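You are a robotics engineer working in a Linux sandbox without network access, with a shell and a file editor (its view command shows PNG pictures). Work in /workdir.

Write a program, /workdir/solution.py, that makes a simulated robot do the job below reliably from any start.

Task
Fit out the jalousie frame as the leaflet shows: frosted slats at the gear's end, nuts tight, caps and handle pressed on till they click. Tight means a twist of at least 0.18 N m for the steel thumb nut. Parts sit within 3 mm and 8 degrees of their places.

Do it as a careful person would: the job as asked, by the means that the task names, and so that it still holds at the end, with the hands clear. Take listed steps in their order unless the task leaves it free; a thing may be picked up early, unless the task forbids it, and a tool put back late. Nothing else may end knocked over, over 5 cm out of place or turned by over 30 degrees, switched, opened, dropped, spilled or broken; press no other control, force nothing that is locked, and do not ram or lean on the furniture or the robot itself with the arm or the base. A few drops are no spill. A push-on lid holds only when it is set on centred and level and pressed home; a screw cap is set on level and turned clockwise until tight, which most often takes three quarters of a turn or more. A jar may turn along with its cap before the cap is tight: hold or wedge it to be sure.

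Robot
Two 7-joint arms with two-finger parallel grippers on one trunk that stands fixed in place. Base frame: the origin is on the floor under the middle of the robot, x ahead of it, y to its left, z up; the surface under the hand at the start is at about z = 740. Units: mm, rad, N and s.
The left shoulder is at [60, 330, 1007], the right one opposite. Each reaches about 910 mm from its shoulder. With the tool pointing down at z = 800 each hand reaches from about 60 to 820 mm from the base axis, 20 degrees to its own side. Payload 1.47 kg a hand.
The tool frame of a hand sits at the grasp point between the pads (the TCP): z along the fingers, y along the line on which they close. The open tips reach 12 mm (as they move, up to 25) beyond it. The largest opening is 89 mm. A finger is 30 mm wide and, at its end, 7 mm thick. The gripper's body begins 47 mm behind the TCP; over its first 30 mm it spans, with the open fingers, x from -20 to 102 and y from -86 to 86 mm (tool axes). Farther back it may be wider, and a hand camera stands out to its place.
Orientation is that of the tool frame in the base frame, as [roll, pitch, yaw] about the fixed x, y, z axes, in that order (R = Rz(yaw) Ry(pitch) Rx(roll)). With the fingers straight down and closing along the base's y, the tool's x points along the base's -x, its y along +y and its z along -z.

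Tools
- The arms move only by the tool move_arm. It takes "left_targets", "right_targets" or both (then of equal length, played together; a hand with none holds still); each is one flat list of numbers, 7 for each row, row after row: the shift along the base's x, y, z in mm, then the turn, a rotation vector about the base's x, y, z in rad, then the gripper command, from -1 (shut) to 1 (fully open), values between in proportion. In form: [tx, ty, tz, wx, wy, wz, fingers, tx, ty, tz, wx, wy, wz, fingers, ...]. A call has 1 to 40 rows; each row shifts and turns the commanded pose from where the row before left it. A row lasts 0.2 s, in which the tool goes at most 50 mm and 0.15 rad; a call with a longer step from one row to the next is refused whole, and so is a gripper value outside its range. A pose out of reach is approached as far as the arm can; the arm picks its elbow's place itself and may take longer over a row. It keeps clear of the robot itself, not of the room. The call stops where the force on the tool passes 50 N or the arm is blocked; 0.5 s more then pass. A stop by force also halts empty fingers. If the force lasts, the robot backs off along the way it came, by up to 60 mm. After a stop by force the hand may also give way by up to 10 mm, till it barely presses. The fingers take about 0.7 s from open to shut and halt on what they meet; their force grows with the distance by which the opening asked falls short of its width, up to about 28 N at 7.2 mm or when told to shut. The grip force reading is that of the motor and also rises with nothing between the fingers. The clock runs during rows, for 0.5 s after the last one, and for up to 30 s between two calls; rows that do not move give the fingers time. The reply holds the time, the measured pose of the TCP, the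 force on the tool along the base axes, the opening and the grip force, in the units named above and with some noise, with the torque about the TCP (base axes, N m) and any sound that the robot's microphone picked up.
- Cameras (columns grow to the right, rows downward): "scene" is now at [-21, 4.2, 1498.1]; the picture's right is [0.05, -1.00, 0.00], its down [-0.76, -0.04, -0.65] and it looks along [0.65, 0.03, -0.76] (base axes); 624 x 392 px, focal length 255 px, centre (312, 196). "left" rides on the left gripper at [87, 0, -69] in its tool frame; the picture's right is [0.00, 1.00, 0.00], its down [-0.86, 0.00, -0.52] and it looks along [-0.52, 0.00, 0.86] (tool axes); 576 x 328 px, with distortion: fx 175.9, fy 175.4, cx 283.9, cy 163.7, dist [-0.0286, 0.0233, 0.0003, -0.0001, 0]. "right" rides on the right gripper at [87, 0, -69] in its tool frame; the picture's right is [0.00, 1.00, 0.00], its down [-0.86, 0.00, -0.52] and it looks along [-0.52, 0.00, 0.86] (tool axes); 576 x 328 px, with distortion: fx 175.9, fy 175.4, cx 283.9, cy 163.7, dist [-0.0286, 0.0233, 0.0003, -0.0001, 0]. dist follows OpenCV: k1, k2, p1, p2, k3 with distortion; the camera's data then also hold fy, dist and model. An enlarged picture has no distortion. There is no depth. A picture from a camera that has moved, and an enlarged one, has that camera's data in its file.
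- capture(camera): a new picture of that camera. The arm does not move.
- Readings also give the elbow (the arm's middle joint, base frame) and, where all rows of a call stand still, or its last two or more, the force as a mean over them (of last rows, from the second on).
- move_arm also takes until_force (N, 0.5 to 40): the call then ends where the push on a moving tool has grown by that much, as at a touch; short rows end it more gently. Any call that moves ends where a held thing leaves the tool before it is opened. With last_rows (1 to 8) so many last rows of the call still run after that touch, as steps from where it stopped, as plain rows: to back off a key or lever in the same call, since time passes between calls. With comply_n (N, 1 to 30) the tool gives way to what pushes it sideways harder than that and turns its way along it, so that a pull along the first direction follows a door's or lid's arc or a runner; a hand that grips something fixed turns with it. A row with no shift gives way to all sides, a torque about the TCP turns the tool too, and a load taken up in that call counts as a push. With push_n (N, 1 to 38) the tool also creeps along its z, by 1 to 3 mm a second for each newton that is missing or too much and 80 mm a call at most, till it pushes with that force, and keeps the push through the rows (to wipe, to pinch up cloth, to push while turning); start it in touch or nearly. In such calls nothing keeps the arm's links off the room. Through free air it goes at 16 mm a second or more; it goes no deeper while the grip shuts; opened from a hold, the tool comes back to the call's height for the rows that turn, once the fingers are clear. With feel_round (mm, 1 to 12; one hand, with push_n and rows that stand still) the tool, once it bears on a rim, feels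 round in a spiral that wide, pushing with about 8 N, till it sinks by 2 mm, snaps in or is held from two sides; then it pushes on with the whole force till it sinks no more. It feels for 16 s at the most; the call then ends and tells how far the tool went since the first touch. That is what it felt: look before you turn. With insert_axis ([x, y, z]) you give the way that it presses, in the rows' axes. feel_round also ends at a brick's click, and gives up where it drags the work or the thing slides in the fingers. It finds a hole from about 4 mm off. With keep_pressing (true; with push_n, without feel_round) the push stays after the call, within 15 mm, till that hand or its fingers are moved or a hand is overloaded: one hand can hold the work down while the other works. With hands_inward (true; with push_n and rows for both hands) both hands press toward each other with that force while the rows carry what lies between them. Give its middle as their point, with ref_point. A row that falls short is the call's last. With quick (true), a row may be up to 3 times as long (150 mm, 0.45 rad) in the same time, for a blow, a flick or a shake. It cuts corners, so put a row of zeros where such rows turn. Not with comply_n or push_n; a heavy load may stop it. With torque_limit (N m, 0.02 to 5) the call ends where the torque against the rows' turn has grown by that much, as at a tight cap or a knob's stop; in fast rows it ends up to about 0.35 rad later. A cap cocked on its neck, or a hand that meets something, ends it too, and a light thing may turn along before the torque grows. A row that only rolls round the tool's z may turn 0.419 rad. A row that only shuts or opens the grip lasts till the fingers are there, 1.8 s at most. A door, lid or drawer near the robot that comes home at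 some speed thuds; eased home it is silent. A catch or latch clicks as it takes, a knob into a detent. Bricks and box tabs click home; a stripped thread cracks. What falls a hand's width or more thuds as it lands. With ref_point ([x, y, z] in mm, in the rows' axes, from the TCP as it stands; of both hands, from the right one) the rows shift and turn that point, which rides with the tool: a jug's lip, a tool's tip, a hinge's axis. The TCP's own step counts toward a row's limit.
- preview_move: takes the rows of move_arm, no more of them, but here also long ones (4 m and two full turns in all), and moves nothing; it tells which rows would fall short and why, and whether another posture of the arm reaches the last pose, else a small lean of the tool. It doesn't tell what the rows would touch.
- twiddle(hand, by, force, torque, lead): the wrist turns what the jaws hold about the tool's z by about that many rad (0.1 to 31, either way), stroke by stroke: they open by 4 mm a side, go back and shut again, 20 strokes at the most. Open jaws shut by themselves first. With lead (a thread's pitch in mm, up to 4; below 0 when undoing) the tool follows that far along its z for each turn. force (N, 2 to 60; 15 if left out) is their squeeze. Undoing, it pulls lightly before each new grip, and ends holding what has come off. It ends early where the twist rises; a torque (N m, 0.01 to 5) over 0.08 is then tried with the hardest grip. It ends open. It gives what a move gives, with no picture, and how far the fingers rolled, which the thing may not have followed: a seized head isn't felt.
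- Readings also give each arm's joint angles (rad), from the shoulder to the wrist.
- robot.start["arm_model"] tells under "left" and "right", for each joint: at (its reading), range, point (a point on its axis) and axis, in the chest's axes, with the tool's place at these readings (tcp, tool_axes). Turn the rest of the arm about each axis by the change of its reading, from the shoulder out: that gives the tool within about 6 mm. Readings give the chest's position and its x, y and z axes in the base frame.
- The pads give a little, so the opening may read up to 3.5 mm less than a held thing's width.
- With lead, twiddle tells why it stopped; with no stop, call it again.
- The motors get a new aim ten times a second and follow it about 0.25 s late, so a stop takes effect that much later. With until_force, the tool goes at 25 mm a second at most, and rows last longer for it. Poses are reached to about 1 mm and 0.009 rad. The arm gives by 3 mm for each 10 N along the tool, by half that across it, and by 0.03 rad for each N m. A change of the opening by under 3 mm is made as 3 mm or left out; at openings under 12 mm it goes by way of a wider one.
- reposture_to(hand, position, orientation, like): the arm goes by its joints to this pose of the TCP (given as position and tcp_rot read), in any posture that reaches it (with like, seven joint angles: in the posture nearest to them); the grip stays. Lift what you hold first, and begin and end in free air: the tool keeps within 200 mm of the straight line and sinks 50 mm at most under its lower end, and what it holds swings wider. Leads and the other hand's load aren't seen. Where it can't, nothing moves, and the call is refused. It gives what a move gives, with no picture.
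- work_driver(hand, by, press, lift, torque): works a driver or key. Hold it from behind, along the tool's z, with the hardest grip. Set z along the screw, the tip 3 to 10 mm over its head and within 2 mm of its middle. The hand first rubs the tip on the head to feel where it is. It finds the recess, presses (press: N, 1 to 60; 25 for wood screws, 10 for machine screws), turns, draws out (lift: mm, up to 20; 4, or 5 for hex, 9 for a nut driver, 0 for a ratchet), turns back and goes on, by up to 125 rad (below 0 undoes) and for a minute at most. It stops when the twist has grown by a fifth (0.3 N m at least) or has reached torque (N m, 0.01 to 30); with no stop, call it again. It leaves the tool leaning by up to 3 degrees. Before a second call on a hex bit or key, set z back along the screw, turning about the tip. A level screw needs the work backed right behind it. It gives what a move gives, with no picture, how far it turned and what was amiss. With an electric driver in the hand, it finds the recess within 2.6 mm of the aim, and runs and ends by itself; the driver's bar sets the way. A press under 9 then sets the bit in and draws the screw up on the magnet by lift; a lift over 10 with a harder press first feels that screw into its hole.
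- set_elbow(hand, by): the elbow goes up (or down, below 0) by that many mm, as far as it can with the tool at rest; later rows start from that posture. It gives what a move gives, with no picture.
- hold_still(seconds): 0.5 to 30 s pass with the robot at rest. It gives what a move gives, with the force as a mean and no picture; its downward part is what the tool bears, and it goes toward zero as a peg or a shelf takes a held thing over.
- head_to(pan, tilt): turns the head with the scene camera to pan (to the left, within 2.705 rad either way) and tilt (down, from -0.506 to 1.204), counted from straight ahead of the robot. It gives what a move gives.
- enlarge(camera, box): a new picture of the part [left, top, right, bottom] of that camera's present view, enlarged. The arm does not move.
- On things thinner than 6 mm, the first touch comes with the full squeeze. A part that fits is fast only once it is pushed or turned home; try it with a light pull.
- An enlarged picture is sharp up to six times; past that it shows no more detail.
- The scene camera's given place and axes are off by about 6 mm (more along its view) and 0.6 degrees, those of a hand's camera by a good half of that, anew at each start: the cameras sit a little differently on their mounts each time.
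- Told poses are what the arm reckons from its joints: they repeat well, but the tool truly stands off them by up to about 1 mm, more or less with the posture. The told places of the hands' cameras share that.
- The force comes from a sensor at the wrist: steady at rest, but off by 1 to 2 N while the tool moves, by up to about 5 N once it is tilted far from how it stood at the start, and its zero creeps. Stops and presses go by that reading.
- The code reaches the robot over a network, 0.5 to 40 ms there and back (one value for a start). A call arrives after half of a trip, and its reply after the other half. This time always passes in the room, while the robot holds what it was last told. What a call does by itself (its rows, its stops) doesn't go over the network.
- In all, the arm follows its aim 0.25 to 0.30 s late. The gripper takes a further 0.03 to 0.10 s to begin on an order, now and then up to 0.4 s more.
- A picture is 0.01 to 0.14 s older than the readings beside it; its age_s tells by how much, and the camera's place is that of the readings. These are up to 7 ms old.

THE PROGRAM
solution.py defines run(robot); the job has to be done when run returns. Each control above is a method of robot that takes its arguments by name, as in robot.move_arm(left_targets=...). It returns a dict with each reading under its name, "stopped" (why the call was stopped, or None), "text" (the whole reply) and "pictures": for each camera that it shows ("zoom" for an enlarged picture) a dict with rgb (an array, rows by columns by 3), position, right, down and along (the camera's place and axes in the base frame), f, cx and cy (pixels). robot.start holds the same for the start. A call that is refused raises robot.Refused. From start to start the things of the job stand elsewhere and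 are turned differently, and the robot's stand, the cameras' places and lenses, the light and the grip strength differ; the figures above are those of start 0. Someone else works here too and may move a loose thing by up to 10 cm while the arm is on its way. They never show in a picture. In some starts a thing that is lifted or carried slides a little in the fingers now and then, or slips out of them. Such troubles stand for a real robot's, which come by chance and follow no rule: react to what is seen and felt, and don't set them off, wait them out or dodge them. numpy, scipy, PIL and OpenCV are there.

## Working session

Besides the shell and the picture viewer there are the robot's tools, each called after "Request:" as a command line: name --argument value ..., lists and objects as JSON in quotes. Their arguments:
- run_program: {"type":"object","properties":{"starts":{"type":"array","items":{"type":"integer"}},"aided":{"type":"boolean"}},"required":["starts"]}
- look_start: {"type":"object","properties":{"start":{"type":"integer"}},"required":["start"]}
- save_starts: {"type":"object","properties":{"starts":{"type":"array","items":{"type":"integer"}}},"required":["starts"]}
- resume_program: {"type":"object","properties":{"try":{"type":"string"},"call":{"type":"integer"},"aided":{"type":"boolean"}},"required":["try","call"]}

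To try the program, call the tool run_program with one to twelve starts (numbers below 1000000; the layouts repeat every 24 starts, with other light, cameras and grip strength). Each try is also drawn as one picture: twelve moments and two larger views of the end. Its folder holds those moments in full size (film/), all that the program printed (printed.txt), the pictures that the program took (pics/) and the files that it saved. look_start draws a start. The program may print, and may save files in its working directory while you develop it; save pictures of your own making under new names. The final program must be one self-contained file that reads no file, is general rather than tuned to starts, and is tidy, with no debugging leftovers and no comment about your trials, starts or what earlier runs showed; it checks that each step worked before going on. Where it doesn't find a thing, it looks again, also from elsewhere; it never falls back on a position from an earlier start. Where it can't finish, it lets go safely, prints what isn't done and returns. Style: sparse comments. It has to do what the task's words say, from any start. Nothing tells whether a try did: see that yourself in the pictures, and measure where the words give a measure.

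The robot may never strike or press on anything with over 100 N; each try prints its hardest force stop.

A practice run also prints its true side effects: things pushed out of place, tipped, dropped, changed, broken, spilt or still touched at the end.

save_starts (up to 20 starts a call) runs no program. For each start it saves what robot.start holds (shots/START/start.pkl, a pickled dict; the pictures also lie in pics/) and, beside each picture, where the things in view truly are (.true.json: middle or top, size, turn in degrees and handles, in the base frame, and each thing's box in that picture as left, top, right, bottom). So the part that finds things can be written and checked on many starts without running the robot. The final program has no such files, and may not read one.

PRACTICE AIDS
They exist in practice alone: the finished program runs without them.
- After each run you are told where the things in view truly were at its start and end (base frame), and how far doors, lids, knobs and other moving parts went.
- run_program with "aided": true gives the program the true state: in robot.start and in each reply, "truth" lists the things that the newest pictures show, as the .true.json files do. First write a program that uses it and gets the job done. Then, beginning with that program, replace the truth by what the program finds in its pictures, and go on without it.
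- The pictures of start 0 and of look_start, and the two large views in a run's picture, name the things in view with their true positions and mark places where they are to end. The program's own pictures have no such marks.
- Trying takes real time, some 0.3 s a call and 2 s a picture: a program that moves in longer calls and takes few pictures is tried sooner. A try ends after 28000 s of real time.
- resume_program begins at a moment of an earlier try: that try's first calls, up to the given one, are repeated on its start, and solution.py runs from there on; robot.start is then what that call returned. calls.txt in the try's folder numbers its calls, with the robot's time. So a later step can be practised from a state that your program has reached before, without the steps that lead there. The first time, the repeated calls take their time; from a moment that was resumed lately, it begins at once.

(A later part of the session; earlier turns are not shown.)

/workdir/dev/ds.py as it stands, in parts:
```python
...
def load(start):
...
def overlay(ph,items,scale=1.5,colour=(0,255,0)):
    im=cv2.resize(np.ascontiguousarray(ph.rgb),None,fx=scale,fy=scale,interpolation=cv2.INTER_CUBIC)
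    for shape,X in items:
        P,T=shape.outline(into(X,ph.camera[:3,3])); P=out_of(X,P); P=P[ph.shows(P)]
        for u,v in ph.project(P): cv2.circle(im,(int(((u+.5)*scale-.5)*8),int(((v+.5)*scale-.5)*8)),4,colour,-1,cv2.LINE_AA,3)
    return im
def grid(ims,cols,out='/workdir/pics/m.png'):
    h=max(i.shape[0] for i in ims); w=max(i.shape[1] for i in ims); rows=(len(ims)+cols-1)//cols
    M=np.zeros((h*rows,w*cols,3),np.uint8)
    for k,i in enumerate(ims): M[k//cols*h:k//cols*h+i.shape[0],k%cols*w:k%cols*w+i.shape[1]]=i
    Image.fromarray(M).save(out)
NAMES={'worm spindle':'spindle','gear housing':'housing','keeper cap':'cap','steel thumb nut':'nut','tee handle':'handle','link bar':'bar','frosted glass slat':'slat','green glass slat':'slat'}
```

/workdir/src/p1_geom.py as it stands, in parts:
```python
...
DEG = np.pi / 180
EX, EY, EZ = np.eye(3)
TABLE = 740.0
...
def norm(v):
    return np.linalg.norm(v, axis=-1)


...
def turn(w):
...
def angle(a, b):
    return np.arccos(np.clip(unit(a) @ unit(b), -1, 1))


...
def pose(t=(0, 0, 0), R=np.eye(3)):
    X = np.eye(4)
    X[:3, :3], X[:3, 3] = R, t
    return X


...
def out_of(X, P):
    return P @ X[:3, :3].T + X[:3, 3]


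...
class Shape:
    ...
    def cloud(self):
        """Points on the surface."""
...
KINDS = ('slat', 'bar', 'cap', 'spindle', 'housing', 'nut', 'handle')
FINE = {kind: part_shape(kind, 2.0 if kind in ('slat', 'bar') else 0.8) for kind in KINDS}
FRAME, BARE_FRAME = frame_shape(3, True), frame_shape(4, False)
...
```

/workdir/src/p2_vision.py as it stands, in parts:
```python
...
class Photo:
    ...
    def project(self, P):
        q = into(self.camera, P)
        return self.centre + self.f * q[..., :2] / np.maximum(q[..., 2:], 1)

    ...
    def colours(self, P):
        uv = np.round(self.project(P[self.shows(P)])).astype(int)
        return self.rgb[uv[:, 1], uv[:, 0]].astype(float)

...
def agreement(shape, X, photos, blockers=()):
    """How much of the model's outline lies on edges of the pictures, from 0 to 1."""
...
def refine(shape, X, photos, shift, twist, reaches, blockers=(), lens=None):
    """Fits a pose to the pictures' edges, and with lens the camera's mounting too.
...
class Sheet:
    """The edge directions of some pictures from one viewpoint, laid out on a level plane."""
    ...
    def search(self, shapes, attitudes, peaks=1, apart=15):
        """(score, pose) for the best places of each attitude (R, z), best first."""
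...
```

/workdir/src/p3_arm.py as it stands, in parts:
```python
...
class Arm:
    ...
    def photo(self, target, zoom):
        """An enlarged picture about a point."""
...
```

View /workdir/pics/m.png

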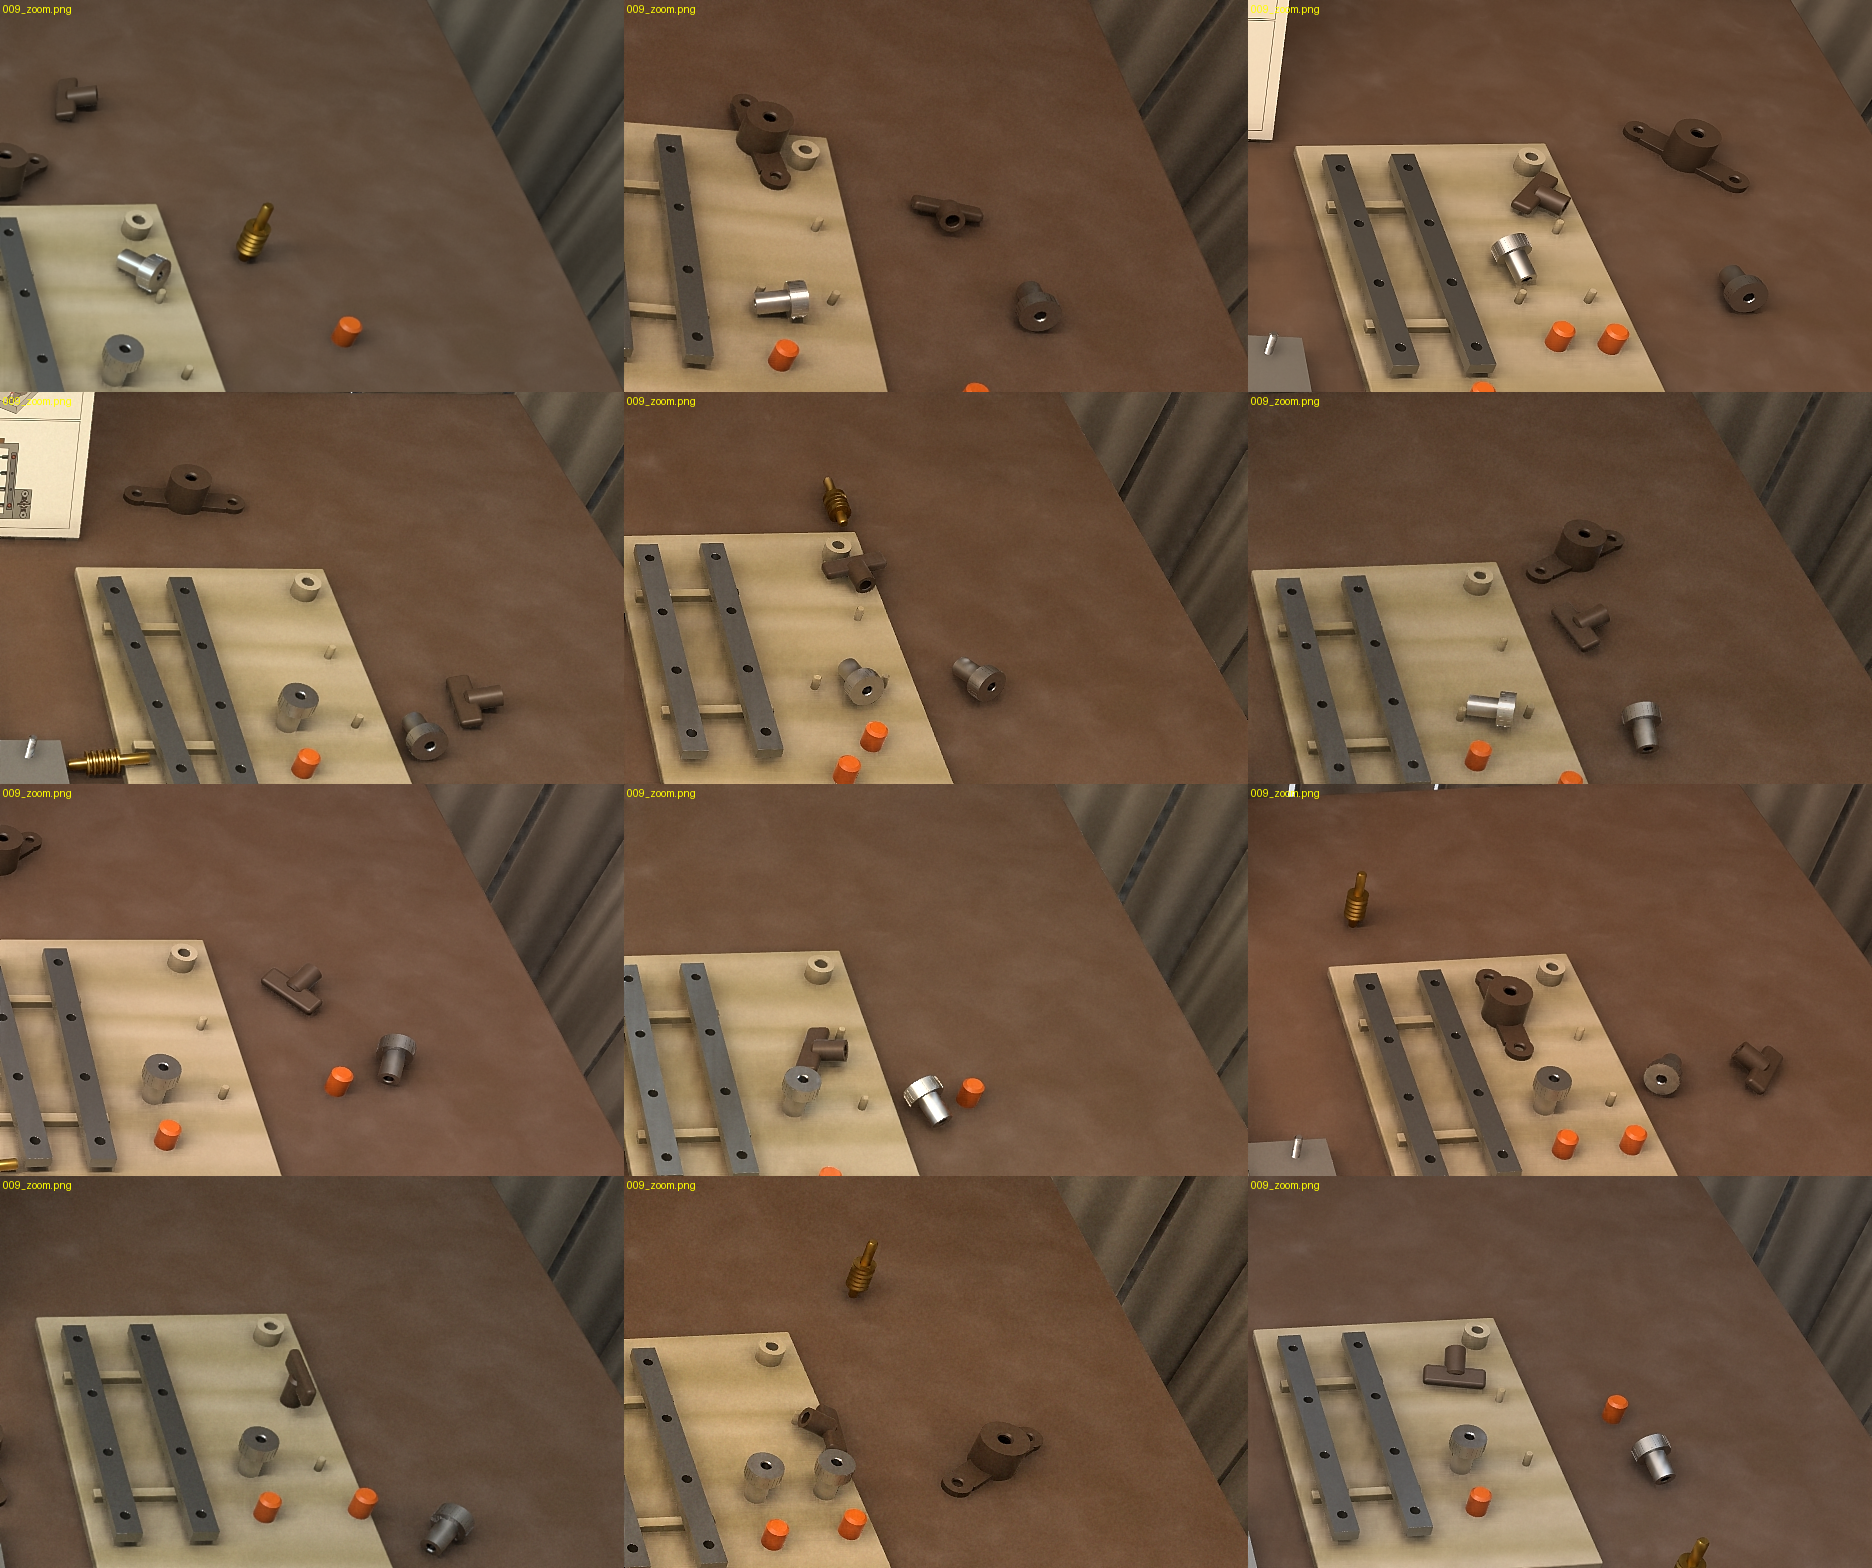

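```bash
cd /workdir; cat >> src/p2_vision.py <<'E'


RESTING = {'cap': (0, 90, 180), 'spindle': (0, 81, 90, 102), 'nut': (0, 62, 77, 90, 180), 'housing': (0,),
           'handle': (0, 92, 112), 'bar': (0,), 'slat': (0,)}
ROUND = ('cap', 'spindle', 'nut')


def attitudes(kind, floor):
    """The ways a part may rest on a level surface, as (R, z)."""
    found = []
    for tilt in RESTING[kind]:
        R = turn(tilt * DEG * EX)
        z = floor - (FINE[kind].cloud() @ R[2]).min()
        span = 360 if tilt % 180 else 1 if kind in ROUND else 180
        step = {'bar': 2, 'slat': 2, 'housing': 6, 'cap': 20}.get(kind, 12)
        found += [(turn(yaw * DEG * EZ) @ R, z) for yaw in range(0, span, step)]
    return found


def hue_share(kind, X, photos):
    """The share of a part's picture that has its colour."""
    P = out_of(X, 0.8 * FINE[kind].cloud())
    r, g, b = np.vstack([photo.colours(P) for photo in photos] + [np.full(3, np.nan)]).T + 2
    orange, brass = (g < 0.6 * r) & (b < 0.4 * r), (g >= 0.6 * r) & (b < 0.42 * r)
    brown = (g < 0.9 * r) & (b >= 0.42 * r) & (r < 150)
    return {'cap': orange, 'spindle': brass, 'housing': brown, 'handle': brown,
            'bar': b > 0.78 * r}.get(kind, ~orange & ~brass).mean()


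def merit(kind, X, photos):
    return agreement(FINE[kind], X, photos) * min(1, 0.1 + 1.7 * hue_share(kind, X, photos))


def distinct(found, count, apart, twist=9.0):
    """The first (score, pose) pairs that differ in place or in the direction of their axes."""
    kept = []
    for score, X in found:
        if all(norm(X[:3, 3] - Y[:3, 3]) > apart or angle(X[:3, 2], Y[:3, 2]) > twist for _, Y in kept):
            kept.append((score, X))
            if len(kept) == count:
                break
    return kept


def spot(kind, photo, sheet, count=4):
    """(merit, pose) of what looks like this kind of part in one picture, taken to rest on the sheet's plane."""
    found = sheet.search([(FINE[kind], np.eye(4))], attitudes(kind, sheet.floor), peaks=count)
    found = [(score * min(1, 0.1 + 1.7 * hue_share(kind, X, [photo])), X) for score, X in found[:60 * count]]
    found = distinct(sorted(found, key=lambda f: -f[0]), 2 * count, 12, 0.5)
    found = [refine(FINE[kind], X, [photo], [3, 3, 0.3], 0.08, (2.5, 2, 1.5)) for _, X in found]
    return distinct(sorted(((merit(kind, X, [photo]), X) for X in found), key=lambda f: -f[0]), count, 15)
E
cat > dev/cal.py <<'E'
from ds import *
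def calibrate(d):
    F0=d['F']; Fs={}
    for cam in('left','right'):
        ph=d['get']('calib',cam); lens=d['lens'][cam]
        F=Sheet(ph[:1],F0[:3,3]+[0,0,35],25,2,300).search([(BARE_FRAME,np.eye(4))],[(turn(a*DEG*EZ)@F0[:3,:3],TABLE) for a in np.arange(-2,3,1)])[0][1]
        F=refine(BARE_FRAME,F,ph,[10,10,.3],[1e-4,1e-4,.03],[14,12,9,7,5,4],lens=lens)
        F=pose([round(F[0,3]/50-.1)*50+5,round(F[1,3]/50-.5)*50+25,740])
        F=refine(FRAME,F,ph,.2,[1e-4,1e-4,.001],[4,3,3,2,2,2,2],lens=lens); Fs[cam]=F
    lens=d['lens']['scene']; ph=d['get']('scene')
    refine(BARE_FRAME,F,ph,.1,1e-4,[20,16,12,9,7,5,4,3],lens=lens)
    refine(FRAME,F,ph+d['get']('scene_tile'),.1,1e-4,[3,3,2,2],lens=lens)
    d['F']=F
    return F
def ground(ph,z):
    C=ph.camera; r=C[:3,:3]@np.r_[(ph.size/2-ph.centre)/ph.f,1]; return C[:3,3]+r*(z-C[2,3])/r[2]
E
cat > dev/t_spot.py <<'E'
from cal import *
for s in map(int,sys.argv[1:]):
    d=load(s); F=calibrate(d); t=time.time(); print('start',s,d['lens']['scene'],round(agreement(FRAME,F,d['get']('scene')),2))
    found={k:[] for k in KINDS[1:]}
    for ph in d['get']('scene_tile'):
        m=ground(ph,752); sh=Sheet([ph],m,[230,260],1.2,70); sh.floor=TABLE
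        big=Sheet([ph],m,[230,260],1.6,130); big.floor=TABLE+16
        for k in found: found[k]+=spot(k,ph,big if k=='bar' else sh)
    for k in found:
        T=[x for x in d['truth'] if NAMES.get(x['name'])==k]; out=[]
        for sc,X in distinct(sorted(found[k],key=lambda f:-f[0]),len(T)+2,15):
            e=[norm(np.array(x['centre'])-X[:3,3]) for x in T]
            out.append('%.2f%s'%(sc,'*%.0f'%min(e) if min(e)<20 else '(%.0f,%.0f)'%tuple(X[:2,3])))
        print('  ',k,len(T),out)
    print('   time',round(time.time()-t,1))
E
cd dev; python3 t_spot.py 0 1 2 3
```

```text
start 0 [ 1.59 -2.7  -5.32 -0.   -0.   -0.01] 0.64
   bar 2 ['0.55(832,-15)', '0.54(528,60)', '0.52(954,-690)', '0.49(833,16)']
   cap 4 ['0.68*12', '0.68*1', '0.68*12', '0.65*1', '0.35*17', '0.05(811,-98)']
   spindle 1 ['0.61*2', '0.55(745,-422)', '0.05(514,14)']
   housing 1 ['0.50*8', '0.22(747,-377)', '0.21(772,-301)']
   nut 2 ['0.52(592,-655)', '0.51(620,-665)', '0.49(867,-13)', '0.45(826,-727)']
   handle 1 ['0.47*6', '0.39(584,-158)', '0.38(838,73)']
   time 18.6
start 1 [0.34 4.5  0.58 0.   0.   0.  ] 0.33
   bar 2 ['0.45(561,8)', '0.42(561,-13)', '0.41(560,-30)', '0.38(560,-49)']
   cap 4 ['0.69*18', '0.69*15', '0.68*18', '0.65(733,-506)', '0.05(600,-89)', '0.05(678,-150)']
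   spindle 1 ['0.63*18', '0.48(571,-503)', '0.18(587,-517)']
   housing 1 ['0.61*18', '0.21(837,-725)', '0.19(589,-703)']
   nut 2 ['0.58(618,-703)', '0.46(709,-124)', '0.43(680,-156)', '0.43(691,-124)']
   handle 1 ['0.69*14', '0.42(801,-264)', '0.38(743,-265)']
   time 18.1
start 2 [ 2.46  1.32  3.17 -0.01 -0.    0.  ] 0.64
   bar 2 ['0.30(528,20)', '0.22(528,-24)', '0.22(528,-8)', '0.10(824,14)']
   cap 4 ['0.68*2', '0.67*13', '0.67*1', '0.67*2', '0.07(748,-471)', '0.04(581,-39)']
   spindle 1 ['0.38(514,14)', '0.35(513,-15)', '0.26(415,-269)']
   housing 1 ['0.55*15', '0.23(565,-654)', '0.22(952,-680)']
   nut 2 ['0.57(989,-152)', '0.41(519,13)', '0.40(539,-136)', '0.39(560,-374)']
   handle 1 ['0.45*2', '0.43(711,-214)', '0.42(577,-654)']
   time 18.4
start 3 [-0.37  1.27 -2.64  0.01 -0.    0.  ] 0.68
   bar 2 ['0.53(528,-25)', '0.52(528,-41)', '0.47(528,-9)', '0.46(528,-57)']
   cap 4 ['0.71*12', '0.70*14', '0.69*14', '0.69*1', '0.19(723,-212)', '0.06(928,18)']
   spindle 1 ['0.63*1', '0.50(736,-216)', '0.26(500,43)']
   housing 1 ['0.67*1', '0.31(658,-370)', '0.24(653,-319)']
   nut 2 ['0.40(668,-300)', '0.39(767,-175)', '0.34(828,-459)', '0.33(798,-291)']
   handle 1 ['0.62*15', '0.39(590,-270)', '0.36(660,-183)']
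   time 18.4
```

```bash
cd /workdir; cat > dev/t_close.py <<'E'
from cal import *
def pinpoint(kind,photos,near):
    shape=FINE[kind]; big=kind in('bar','slat')
    found=[]
    for ph in photos:
        sh=Sheet([ph],near,22,1.2 if big else 0.7,125 if big else 65)
        found+=distinct(sh.search([(shape,np.eye(4))],attitudes(kind,TABLE+(16 if big else 4))),4,6,0.3)
    out=[]
    for _,X in found:
        X=refine(shape,X,photos,[4,4,6],0.2,(5,4,3,2,1.5,1))
        out.append((agreement(shape,X,photos),X))
    sc,X=max(out,key=lambda f:f[0])
    X=refine(shape,X,photos,3,0.15,(1.5,1,1,.7,.7))
    return agreement(shape,X,photos),X
if __name__=='__main__':
  ims=[]
  for s in map(int,sys.argv[2:]):
    d=load(s); F=calibrate(d)
    for tag in dict.fromkeys(x['tag'] for x in d['data'] if x['tag'][0]=='close'):
        k=NAMES[tag[1]]
        if k not in sys.argv[1].split(','): continue
        T=[x for x in d['truth'] if tuple(x['centre'])==tag[2]][0]; t=time.time()
        ph=d['get'](tag); sc,X=pinpoint(k,ph,np.array(tag[2])+[3,-4,0])
        print(s,k,'%.2f'%sc,'hue %.2f'%hue_share(k,X,ph),X[:3,3]-tag[2],'tilt %.1f / %d'%(angle(X[:3,2],EZ)/DEG,T['tilt']),round(time.time()-t,1))
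        for p in ph:
            im=overlay(p,[(FINE[k],X)],1.0); u,v=p.project(X[:3,3]).astype(int); u=np.clip(u,150,426); ims.append(im[:,u-150:u+150] if k not in('bar','housing') else im)
  grid(ims[:36],6 if ims[0].shape[1]<400 else 3)
E
cd dev; python3 t_close.py nut 0 1 2 3 4 5 6 7 8 9 10 11
```

```text
0 nut 0.78 hue 1.00 [-0.01  0.27 -0.15] tilt 0.3 / 0 1.1
0 nut 0.66 hue 1.00 [ 0.06 -0.33 -0.12] tilt 77.4 / 77 1.1
1 nut 0.71 hue 1.00 [-0.63 -0.17 -0.8 ] tilt 0.3 / 0 1.0
1 nut 0.49 hue 1.00 [-1.26 -0.23 -5.82] tilt 81.5 / 76 1.1
2 nut 0.53 hue 1.00 [ 0.16 -0.01  0.01] tilt 76.4 / 76 1.0
2 nut 0.64 hue 1.00 [-0.19 -0.05  0.15] tilt 76.3 / 76 1.0
3 nut 0.65 hue 1.00 [0.01 0.48 0.59] tilt 76.4 / 76 1.0
3 nut 0.58 hue 1.00 [0.14 0.9  0.98] tilt 76.5 / 76 1.0
4 nut 0.64 hue 1.00 [-0.46 -0.19 -0.2 ] tilt 1.4 / 0 1.1
4 nut 0.62 hue 1.00 [0.17 0.23 1.18] tilt 76.4 / 76 1.1
5 nut 0.69 hue 1.00 [0.46 0.5  0.14] tilt 76.2 / 76 1.1
5 nut 0.59 hue 1.00 [ 0.43  0.17 -1.9 ] tilt 77.7 / 76 1.1
6 nut 0.57 hue 1.00 [-0.51 -0.52 -0.18] tilt 79.8 / 80 1.0
6 nut 0.50 hue 1.00 [-2.17 -2.25 -6.28] tilt 82.3 / 76 1.0
7 nut 0.72 hue 1.00 [-0.19 -0.22  0.22] tilt 0.1 / 0 1.1
7 nut 0.57 hue 1.00 [ 0.27 -0.29  1.18] tilt 75.9 / 76 1.1
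8 nut 0.73 hue 1.00 [-0.05  0.05 -0.31] tilt 0.4 / 0 1.1
8 nut 0.65 hue 1.00 [-0.39 -0.09  0.07] tilt 77.2 / 77 1.1
9 nut 0.72 hue 1.00 [-0.1  -0.32 -0.69] tilt 1.3 / 0 1.1
9 nut 0.68 hue 1.00 [-0.1  -0.11  0.37] tilt 76.4 / 76 1.0
10 nut 0.71 hue 1.00 [-0.05  0.6  -0.09] tilt 1.8 / 0 1.1
10 nut 0.60 hue 1.00 [-0.13 -0.55  0.12] tilt 75.9 / 76 1.2
11 nut 0.63 hue 1.00 [-0.05 -0.27 -0.12] tilt 1.7 / 0 1.2
11 nut 0.70 hue 1.00 [ 0.15 -0.19 -0.54] tilt 0.4 / 0 1.1
```

View /workdir/pics/m.png

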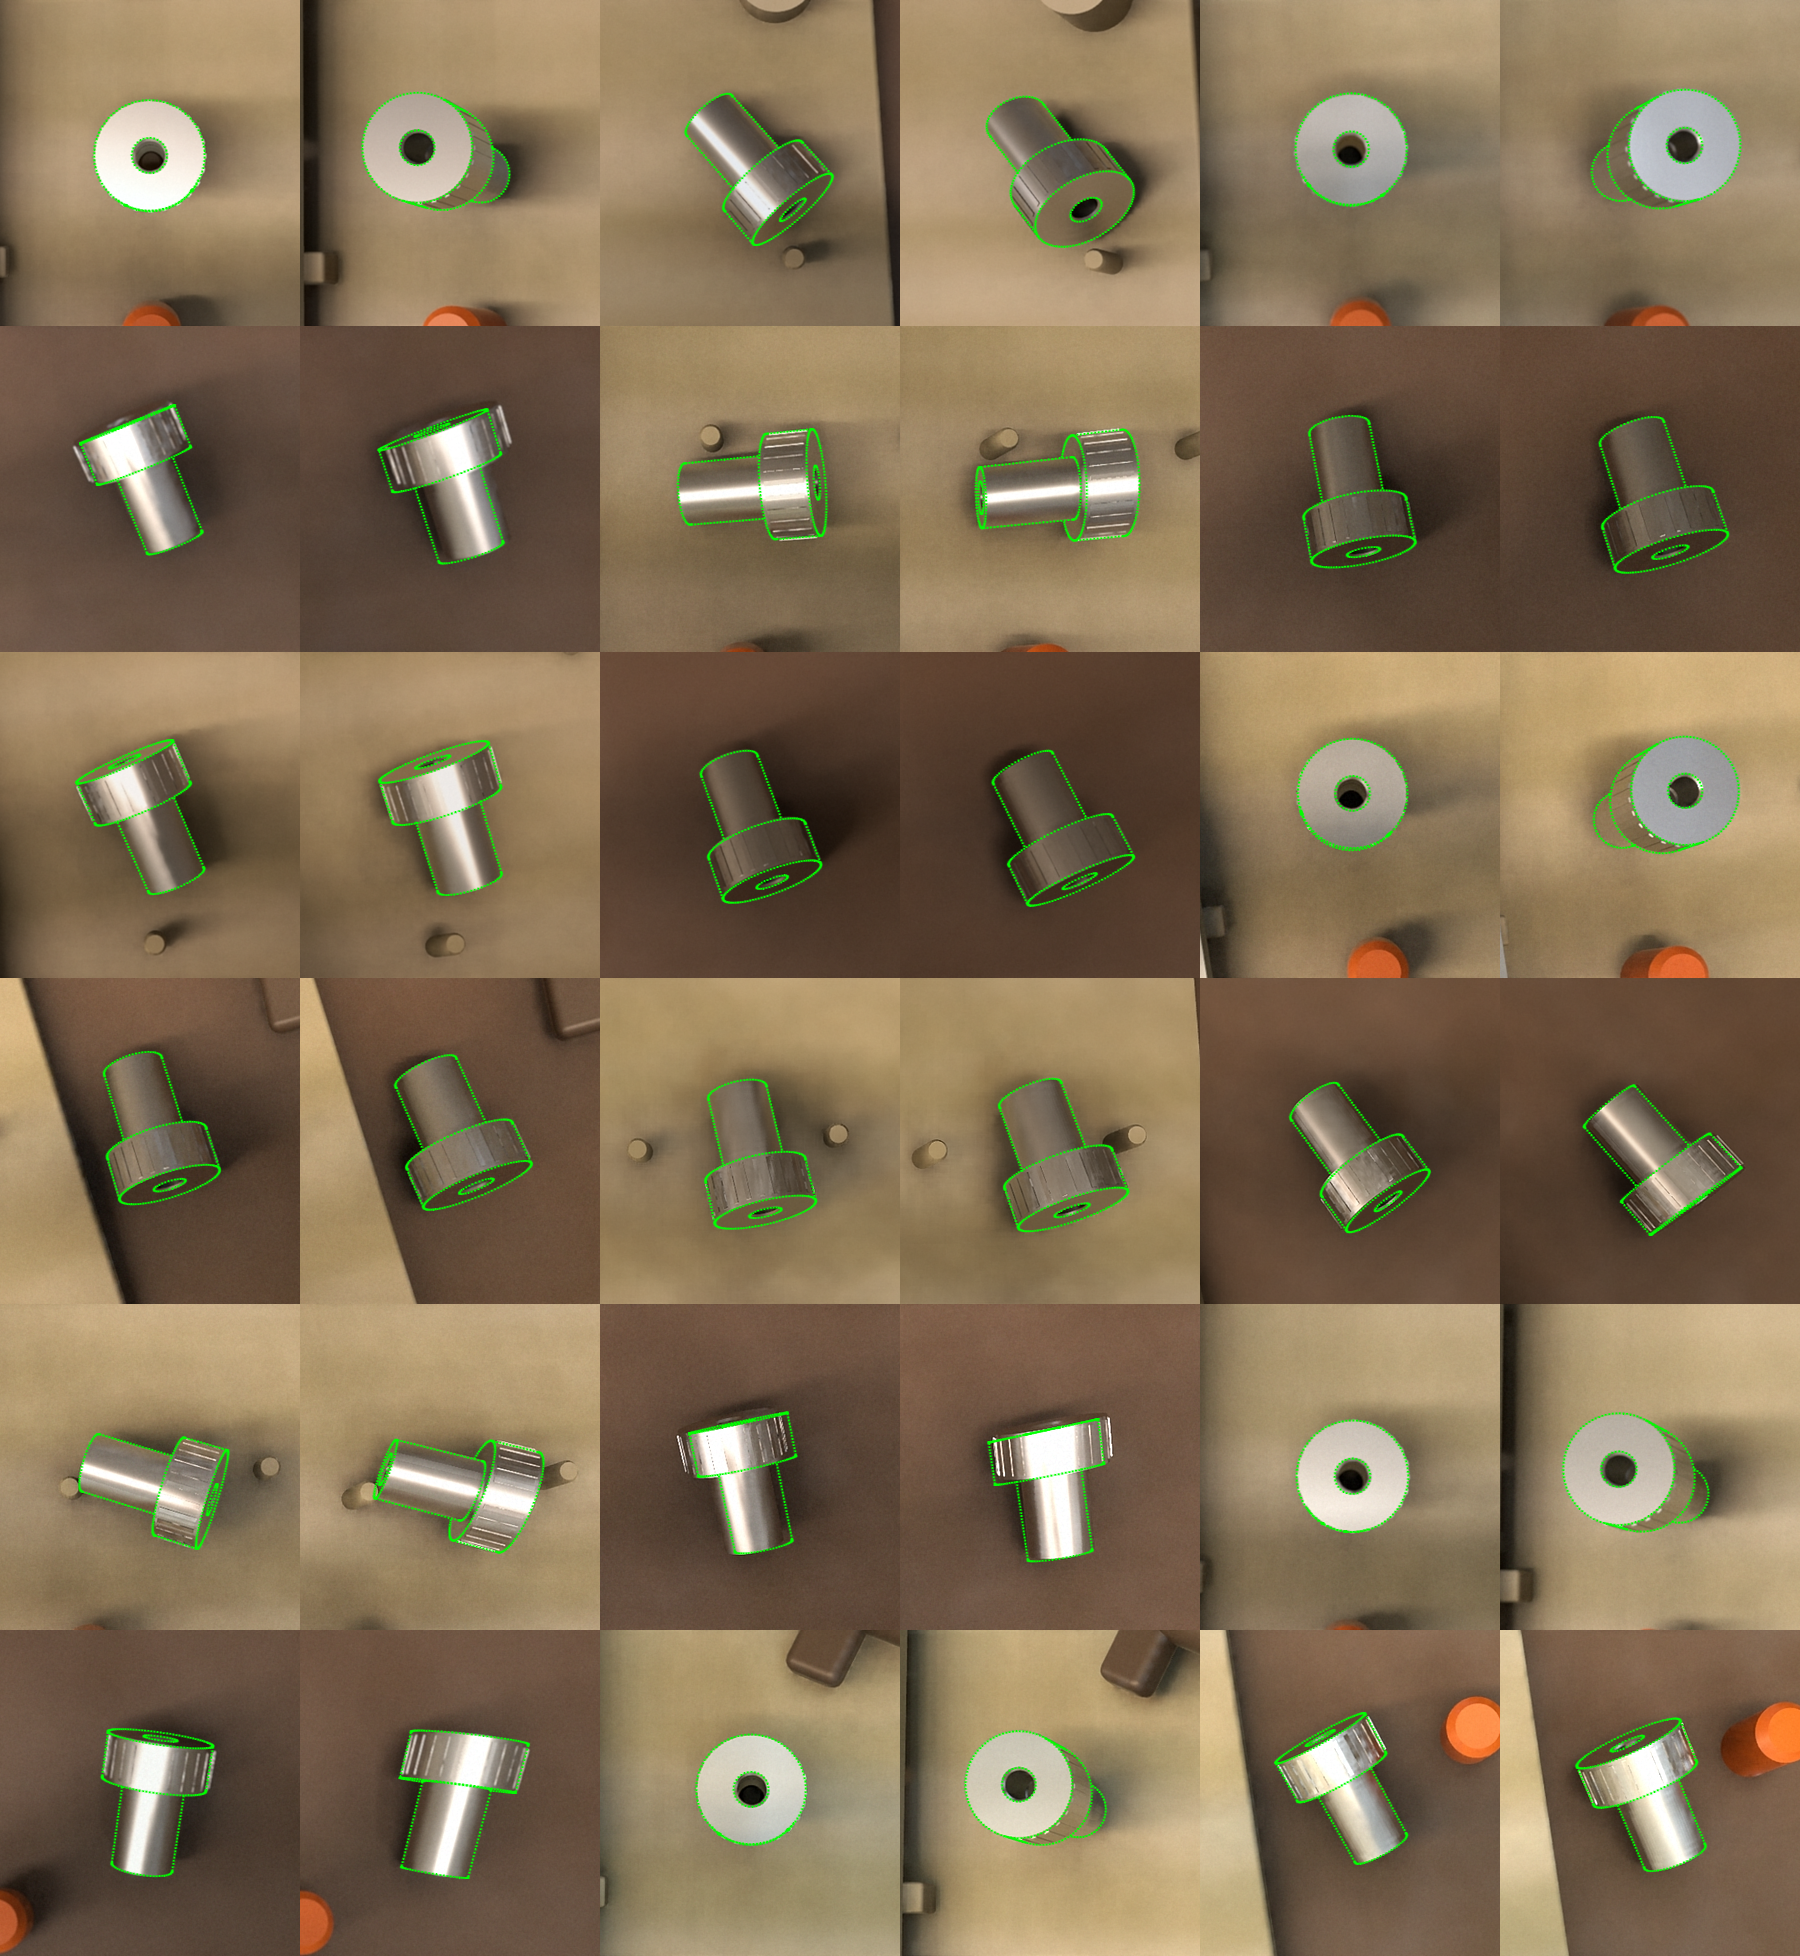

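```bash
cd /workdir/dev; python3 t_close.py handle 0 1 2 3 4 5 6 7 8 9 10 11; cp ../pics/m.png ../pics/m1.png; python3 t_close.py spindle 0 1 2 3 4 5 6 7 8 9 10 11; cp ../pics/m.png ../pics/m2.png;  python3 t_close.py housing 0 1 2 3 4 5 6 7 8 9 10 11; cp ../pics/m.png ../pics/m3.png; python3 t_close.py cap,bar 0 1 2 3 4 5 6 7 8 9 10 11
```

```text
0 handle 0.68 hue 0.95 [ 0.49  0.11 -1.51] tilt 112.7 / 112 0.9
1 handle 0.61 hue 1.00 [ 0.22 -0.47 -1.97] tilt 108.6 / 112 0.9
2 handle 0.56 hue 0.97 [ 0.43 -0.67 -1.11] tilt 112.1 / 112 0.9
3 handle 0.57 hue 0.94 [ 0.08  0.38 -0.45] tilt 91.1 / 93 1.0
4 handle 0.48 hue 0.99 [-0.62 -1.15 -4.78] tilt 114.5 / 112 1.0
5 handle 0.72 hue 0.99 [-0.56  0.18 -1.65] tilt 89.3 / 92 1.0
6 handle 0.54 hue 0.99 [-0.2  -0.82 -1.57] tilt 116.5 / 112 1.1
7 handle 0.52 hue 1.00 [-0.08 -0.56 -2.11] tilt 113.7 / 112 1.0
8 handle 0.57 hue 1.00 [ 0.01 -1.08 -2.68] tilt 108.6 / 112 1.0
9 handle 0.64 hue 0.97 [ 0.03 -0.65 -1.31] tilt 112.7 / 112 1.0
10 handle 0.66 hue 1.00 [-0.38 -1.22 -2.14] tilt 0.9 / 0 1.0
11 handle 0.62 hue 0.98 [-0.66 -0.02 -1.08] tilt 116.3 / 115 1.0
0 spindle 0.75 hue 0.78 [ 0.08 -0.26  0.86] tilt 0.3 / 0 1.1
1 spindle 0.72 hue 0.87 [-0.87  0.81  0.76] tilt 0.2 / 0 1.2
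3 spindle 0.70 hue 0.82 [-0.49  0.11  1.96] tilt 0.5 / 0 1.0
4 spindle 0.57 hue 0.71 [-0.16 -0.32  0.72] tilt 82.2 / 81 1.1
5 spindle 0.56 hue 0.69 [-0.05  0.47 -0.26] tilt 91.2 / 90 1.0
6 spindle 0.60 hue 0.61 [-1.26  0.19 -0.46] tilt 90.1 / 90 1.0
7 spindle 0.52 hue 0.79 [ 0.36  1.01 -1.49] tilt 87.1 / 81 1.0
8 spindle 0.78 hue 0.79 [ 0.16 -0.76  1.51] tilt 0.5 / 0 1.0
9 spindle 0.71 hue 0.76 [-0.47 -0.33  0.  ] tilt 0.2 / 0 1.0
10 spindle 0.81 hue 0.73 [-0.03 -0.34  1.46] tilt 0.3 / 0 1.0
11 spindle 0.72 hue 0.63 [-0.12 -0.31  0.48] tilt 0.2 / 0 1.0
0 housing 0.63 hue 0.94 [-0.15  0.26  0.59] tilt 8.4 / 8 0.7
1 housing 0.60 hue 0.98 [-0.48 -0.08 -0.06] tilt 0.3 / 0 0.5
2 housing 0.58 hue 0.98 [-0.16 -0.06  0.14] tilt 0.4 / 0 0.6
3 housing 0.60 hue 0.97 [-0.56  0.59  0.71] tilt 0.3 / 0 0.6
4 housing 0.58 hue 0.97 [-0.62 -0.02  1.02] tilt 0.1 / 0 0.6
5 housing 0.70 hue 0.92 [0.27 0.54 0.01] tilt 0.0 / 0 0.7
6 housing 0.55 hue 0.96 [-0.64 -0.73  0.19] tilt 0.3 / 0 0.6
7 housing 0.56 hue 0.98 [ 0.66 -0.45  0.93] tilt 0.4 / 0 0.7
8 housing 0.67 hue 0.94 [0.05 0.1  0.63] tilt 0.1 / 0 0.5
9 housing 0.66 hue 0.99 [-0.06 -0.43  0.29] tilt 0.1 / 0 0.7
10 housing 0.67 hue 0.95 [-0.24 -0.08  0.58] tilt 0.1 / 0 0.5
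11 housing 0.60 hue 0.96 [-0.54 -0.25  0.51] tilt 0.2 / 0 0.6
0 bar 0.88 hue 0.91 [-0.22 -0.59  0.85] tilt 1.1 / 0 1.1
0 bar 0.87 hue 0.92 [-0.16 -0.35  0.78] tilt 1.1 / 0 1.0
0 cap 0.85 hue 1.00 [ 0.08 -0.   -0.47] tilt 0.9 / 0 0.5
0 cap 0.85 hue 1.00 [ 0.18 -0.23 -0.32] tilt 0.7 / 0 0.4
0 cap 0.84 hue 1.00 [-0.48 -0.52 -0.09] tilt 0.4 / 0 0.4
0 cap 0.85 hue 1.00 [-0.05 -0.21  0.54] tilt 0.6 / 0 0.4
1 bar 0.84 hue 0.93 [-0.89  0.24  0.36] tilt 2.5 / 0 0.9
1 bar 0.82 hue 0.93 [-0.76  0.17  0.39] tilt 2.4 / 0 0.9
1 cap 0.78 hue 1.00 [-0.61 -0.2  -0.39] tilt 1.1 / 0 0.4
1 cap 0.82 hue 1.00 [-0.56  0.41  0.39] tilt 0.9 / 0 0.4
1 cap 0.81 hue 1.00 [-0.87  0.36  0.15] tilt 0.6 / 0 0.4
1 cap 0.83 hue 1.00 [-0.17  0.39 -0.16] tilt 0.9 / 0 0.4
2 bar 0.85 hue 0.91 [-0.11  0.04  0.5 ] tilt 0.7 / 0 1.0
2 bar 0.85 hue 0.91 [-0.15  0.05  0.49] tilt 0.9 / 0 1.0
2 cap 0.83 hue 1.00 [-0.06 -0.01 -0.23] tilt 0.7 / 0 0.4
2 cap 0.82 hue 1.00 [-0.02  0.37 -0.15] tilt 0.5 / 0 0.4
2 cap 0.82 hue 1.00 [ 0.22 -0.12 -0.22] tilt 0.5 / 0 0.4
2 cap 0.82 hue 1.00 [-0.46 -0.19  0.03] tilt 0.4 / 0 0.4
3 bar 0.84 hue 0.77 [-0.27  0.88  1.51] tilt 1.0 / 0 1.0
3 bar 0.78 hue 0.84 [-0.55  0.52  0.5 ] tilt 1.9 / 0 1.0
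3 cap 0.79 hue 1.00 [0.46 0.73 0.71] tilt 0.7 / 0 0.4
3 cap 0.77 hue 1.00 [-0.59  0.53  0.8 ] tilt 0.4 / 0 0.4
3 cap 0.80 hue 1.00 [-0.05  0.27  0.08] tilt 0.7 / 0 0.4
3 cap 0.79 hue 1.00 [-0.28  0.11  0.97] tilt 0.5 / 0 0.4
4 bar 0.84 hue 0.81 [-0.19 -0.52  0.76] tilt 1.5 / 0 1.0
4 bar 0.79 hue 0.91 [-0.26 -0.45  0.71] tilt 1.6 / 0 1.1
4 cap 0.79 hue 1.00 [-0.31 -0.31  0.1 ] tilt 0.9 / 0 0.4
4 cap 0.82 hue 0.99 [-0.46 -0.19  0.35] tilt 0.8 / 0 0.4
4 cap 0.81 hue 1.00 [-0.59 -0.48  0.68] tilt 0.6 / 0 0.5
5 bar 0.84 hue 0.62 [0.11 0.   0.36] tilt 0.7 / 0 1.1
5 bar 0.86 hue 0.69 [-0.2   0.17  0.19] tilt 1.3 / 0 1.1
5 cap 0.81 hue 1.00 [ 0.16 -0.32 -0.86] tilt 0.6 / 0 0.4
5 cap 0.83 hue 1.00 [-0.19  0.16 -0.75] tilt 0.4 / 0 0.4
5 cap 0.89 hue 1.00 [-0.1   0.05 -0.49] tilt 0.3 / 0 0.4
6 bar 0.83 hue 0.92 [-0.9  -0.37  0.47] tilt 1.1 / 0 1.0
6 bar 0.80 hue 0.91 [-1.01 -0.26  0.59] tilt 0.9 / 0 1.0
6 cap 0.80 hue 1.00 [-0.8  -0.47 -0.4 ] tilt 0.5 / 0 0.4
6 cap 0.80 hue 1.00 [-0.75 -0.32 -0.18] tilt 0.5 / 0 0.4
6 cap 0.82 hue 1.00 [-1.47 -0.28  0.59] tilt 0.5 / 0 0.4
7 bar 0.84 hue 0.92 [0.08 0.01 0.86] tilt 1.8 / 0 1.1
7 bar 0.84 hue 0.93 [-0.25 -0.38  1.12] tilt 1.8 / 0 1.0
7 cap 0.80 hue 0.99 [ 0.1  -0.32  0.01] tilt 1.0 / 0 0.4
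7 cap 0.79 hue 1.00 [-0.03 -0.68  0.47] tilt 0.5 / 0 0.4
7 cap 0.83 hue 1.00 [-0.41 -0.64  0.08] tilt 0.6 / 0 0.4
8 bar 0.86 hue 0.91 [-0.15  0.01  0.5 ] tilt 0.9 / 0 1.0
8 bar 0.85 hue 0.91 [0.02 0.07 0.69] tilt 1.1 / 0 1.0
8 cap 0.83 hue 1.00 [0.13 0.03 0.02] tilt 0.8 / 0 0.4
8 cap 0.84 hue 1.00 [ 0.25 -0.06  0.76] tilt 0.5 / 0 0.4
9 bar 0.85 hue 0.92 [ 0.09 -0.22  0.78] tilt 0.8 / 0 1.0
9 bar 0.78 hue 0.91 [ 0.07 -0.3   0.3 ] tilt 1.7 / 0 1.0
9 cap 0.75 hue 1.00 [ 0.   -0.25 -0.49] tilt 0.4 / 0 0.4
9 cap 0.85 hue 1.00 [-0.49 -0.29  0.54] tilt 0.7 / 0 0.4
9 cap 0.83 hue 1.00 [-0.09 -0.28 -0.32] tilt 0.7 / 0 0.4
9 cap 0.85 hue 1.00 [-0.24  0.31 -0.03] tilt 0.5 / 0 0.4
10 bar 0.87 hue 0.92 [-0.46  0.41  0.57] tilt 0.9 / 0 1.0
10 bar 0.81 hue 0.92 [-0.13  0.05  0.23] tilt 2.4 / 0 1.0
10 cap 0.83 hue 1.00 [ 0.2  -0.13 -0.2 ] tilt 0.6 / 0 0.4
10 cap 0.89 hue 1.00 [-0.54 -0.76  0.44] tilt 0.6 / 0 0.4
10 cap 0.81 hue 1.00 [-0.48 -0.13 -0.09] tilt 0.5 / 0 0.4
10 cap 0.86 hue 1.00 [-0.23  0.14  0.32] tilt 0.4 / 0 0.5
11 bar 0.84 hue 0.80 [-0.74 -0.35  0.73] tilt 1.6 / 0 1.1
11 bar 0.84 hue 0.75 [-0.01 -0.2   0.74] tilt 1.4 / 0 1.1
11 cap 0.81 hue 1.00 [ 0.15  0.25 -0.45] tilt 0.8 / 0 0.5
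11 cap 0.81 hue 1.00 [-0.5   0.31  0.37] tilt 0.6 / 0 0.4
11 cap 0.79 hue 1.00 [-0.15 -0.43 -0.62] tilt 0.8 / 0 0.5
```

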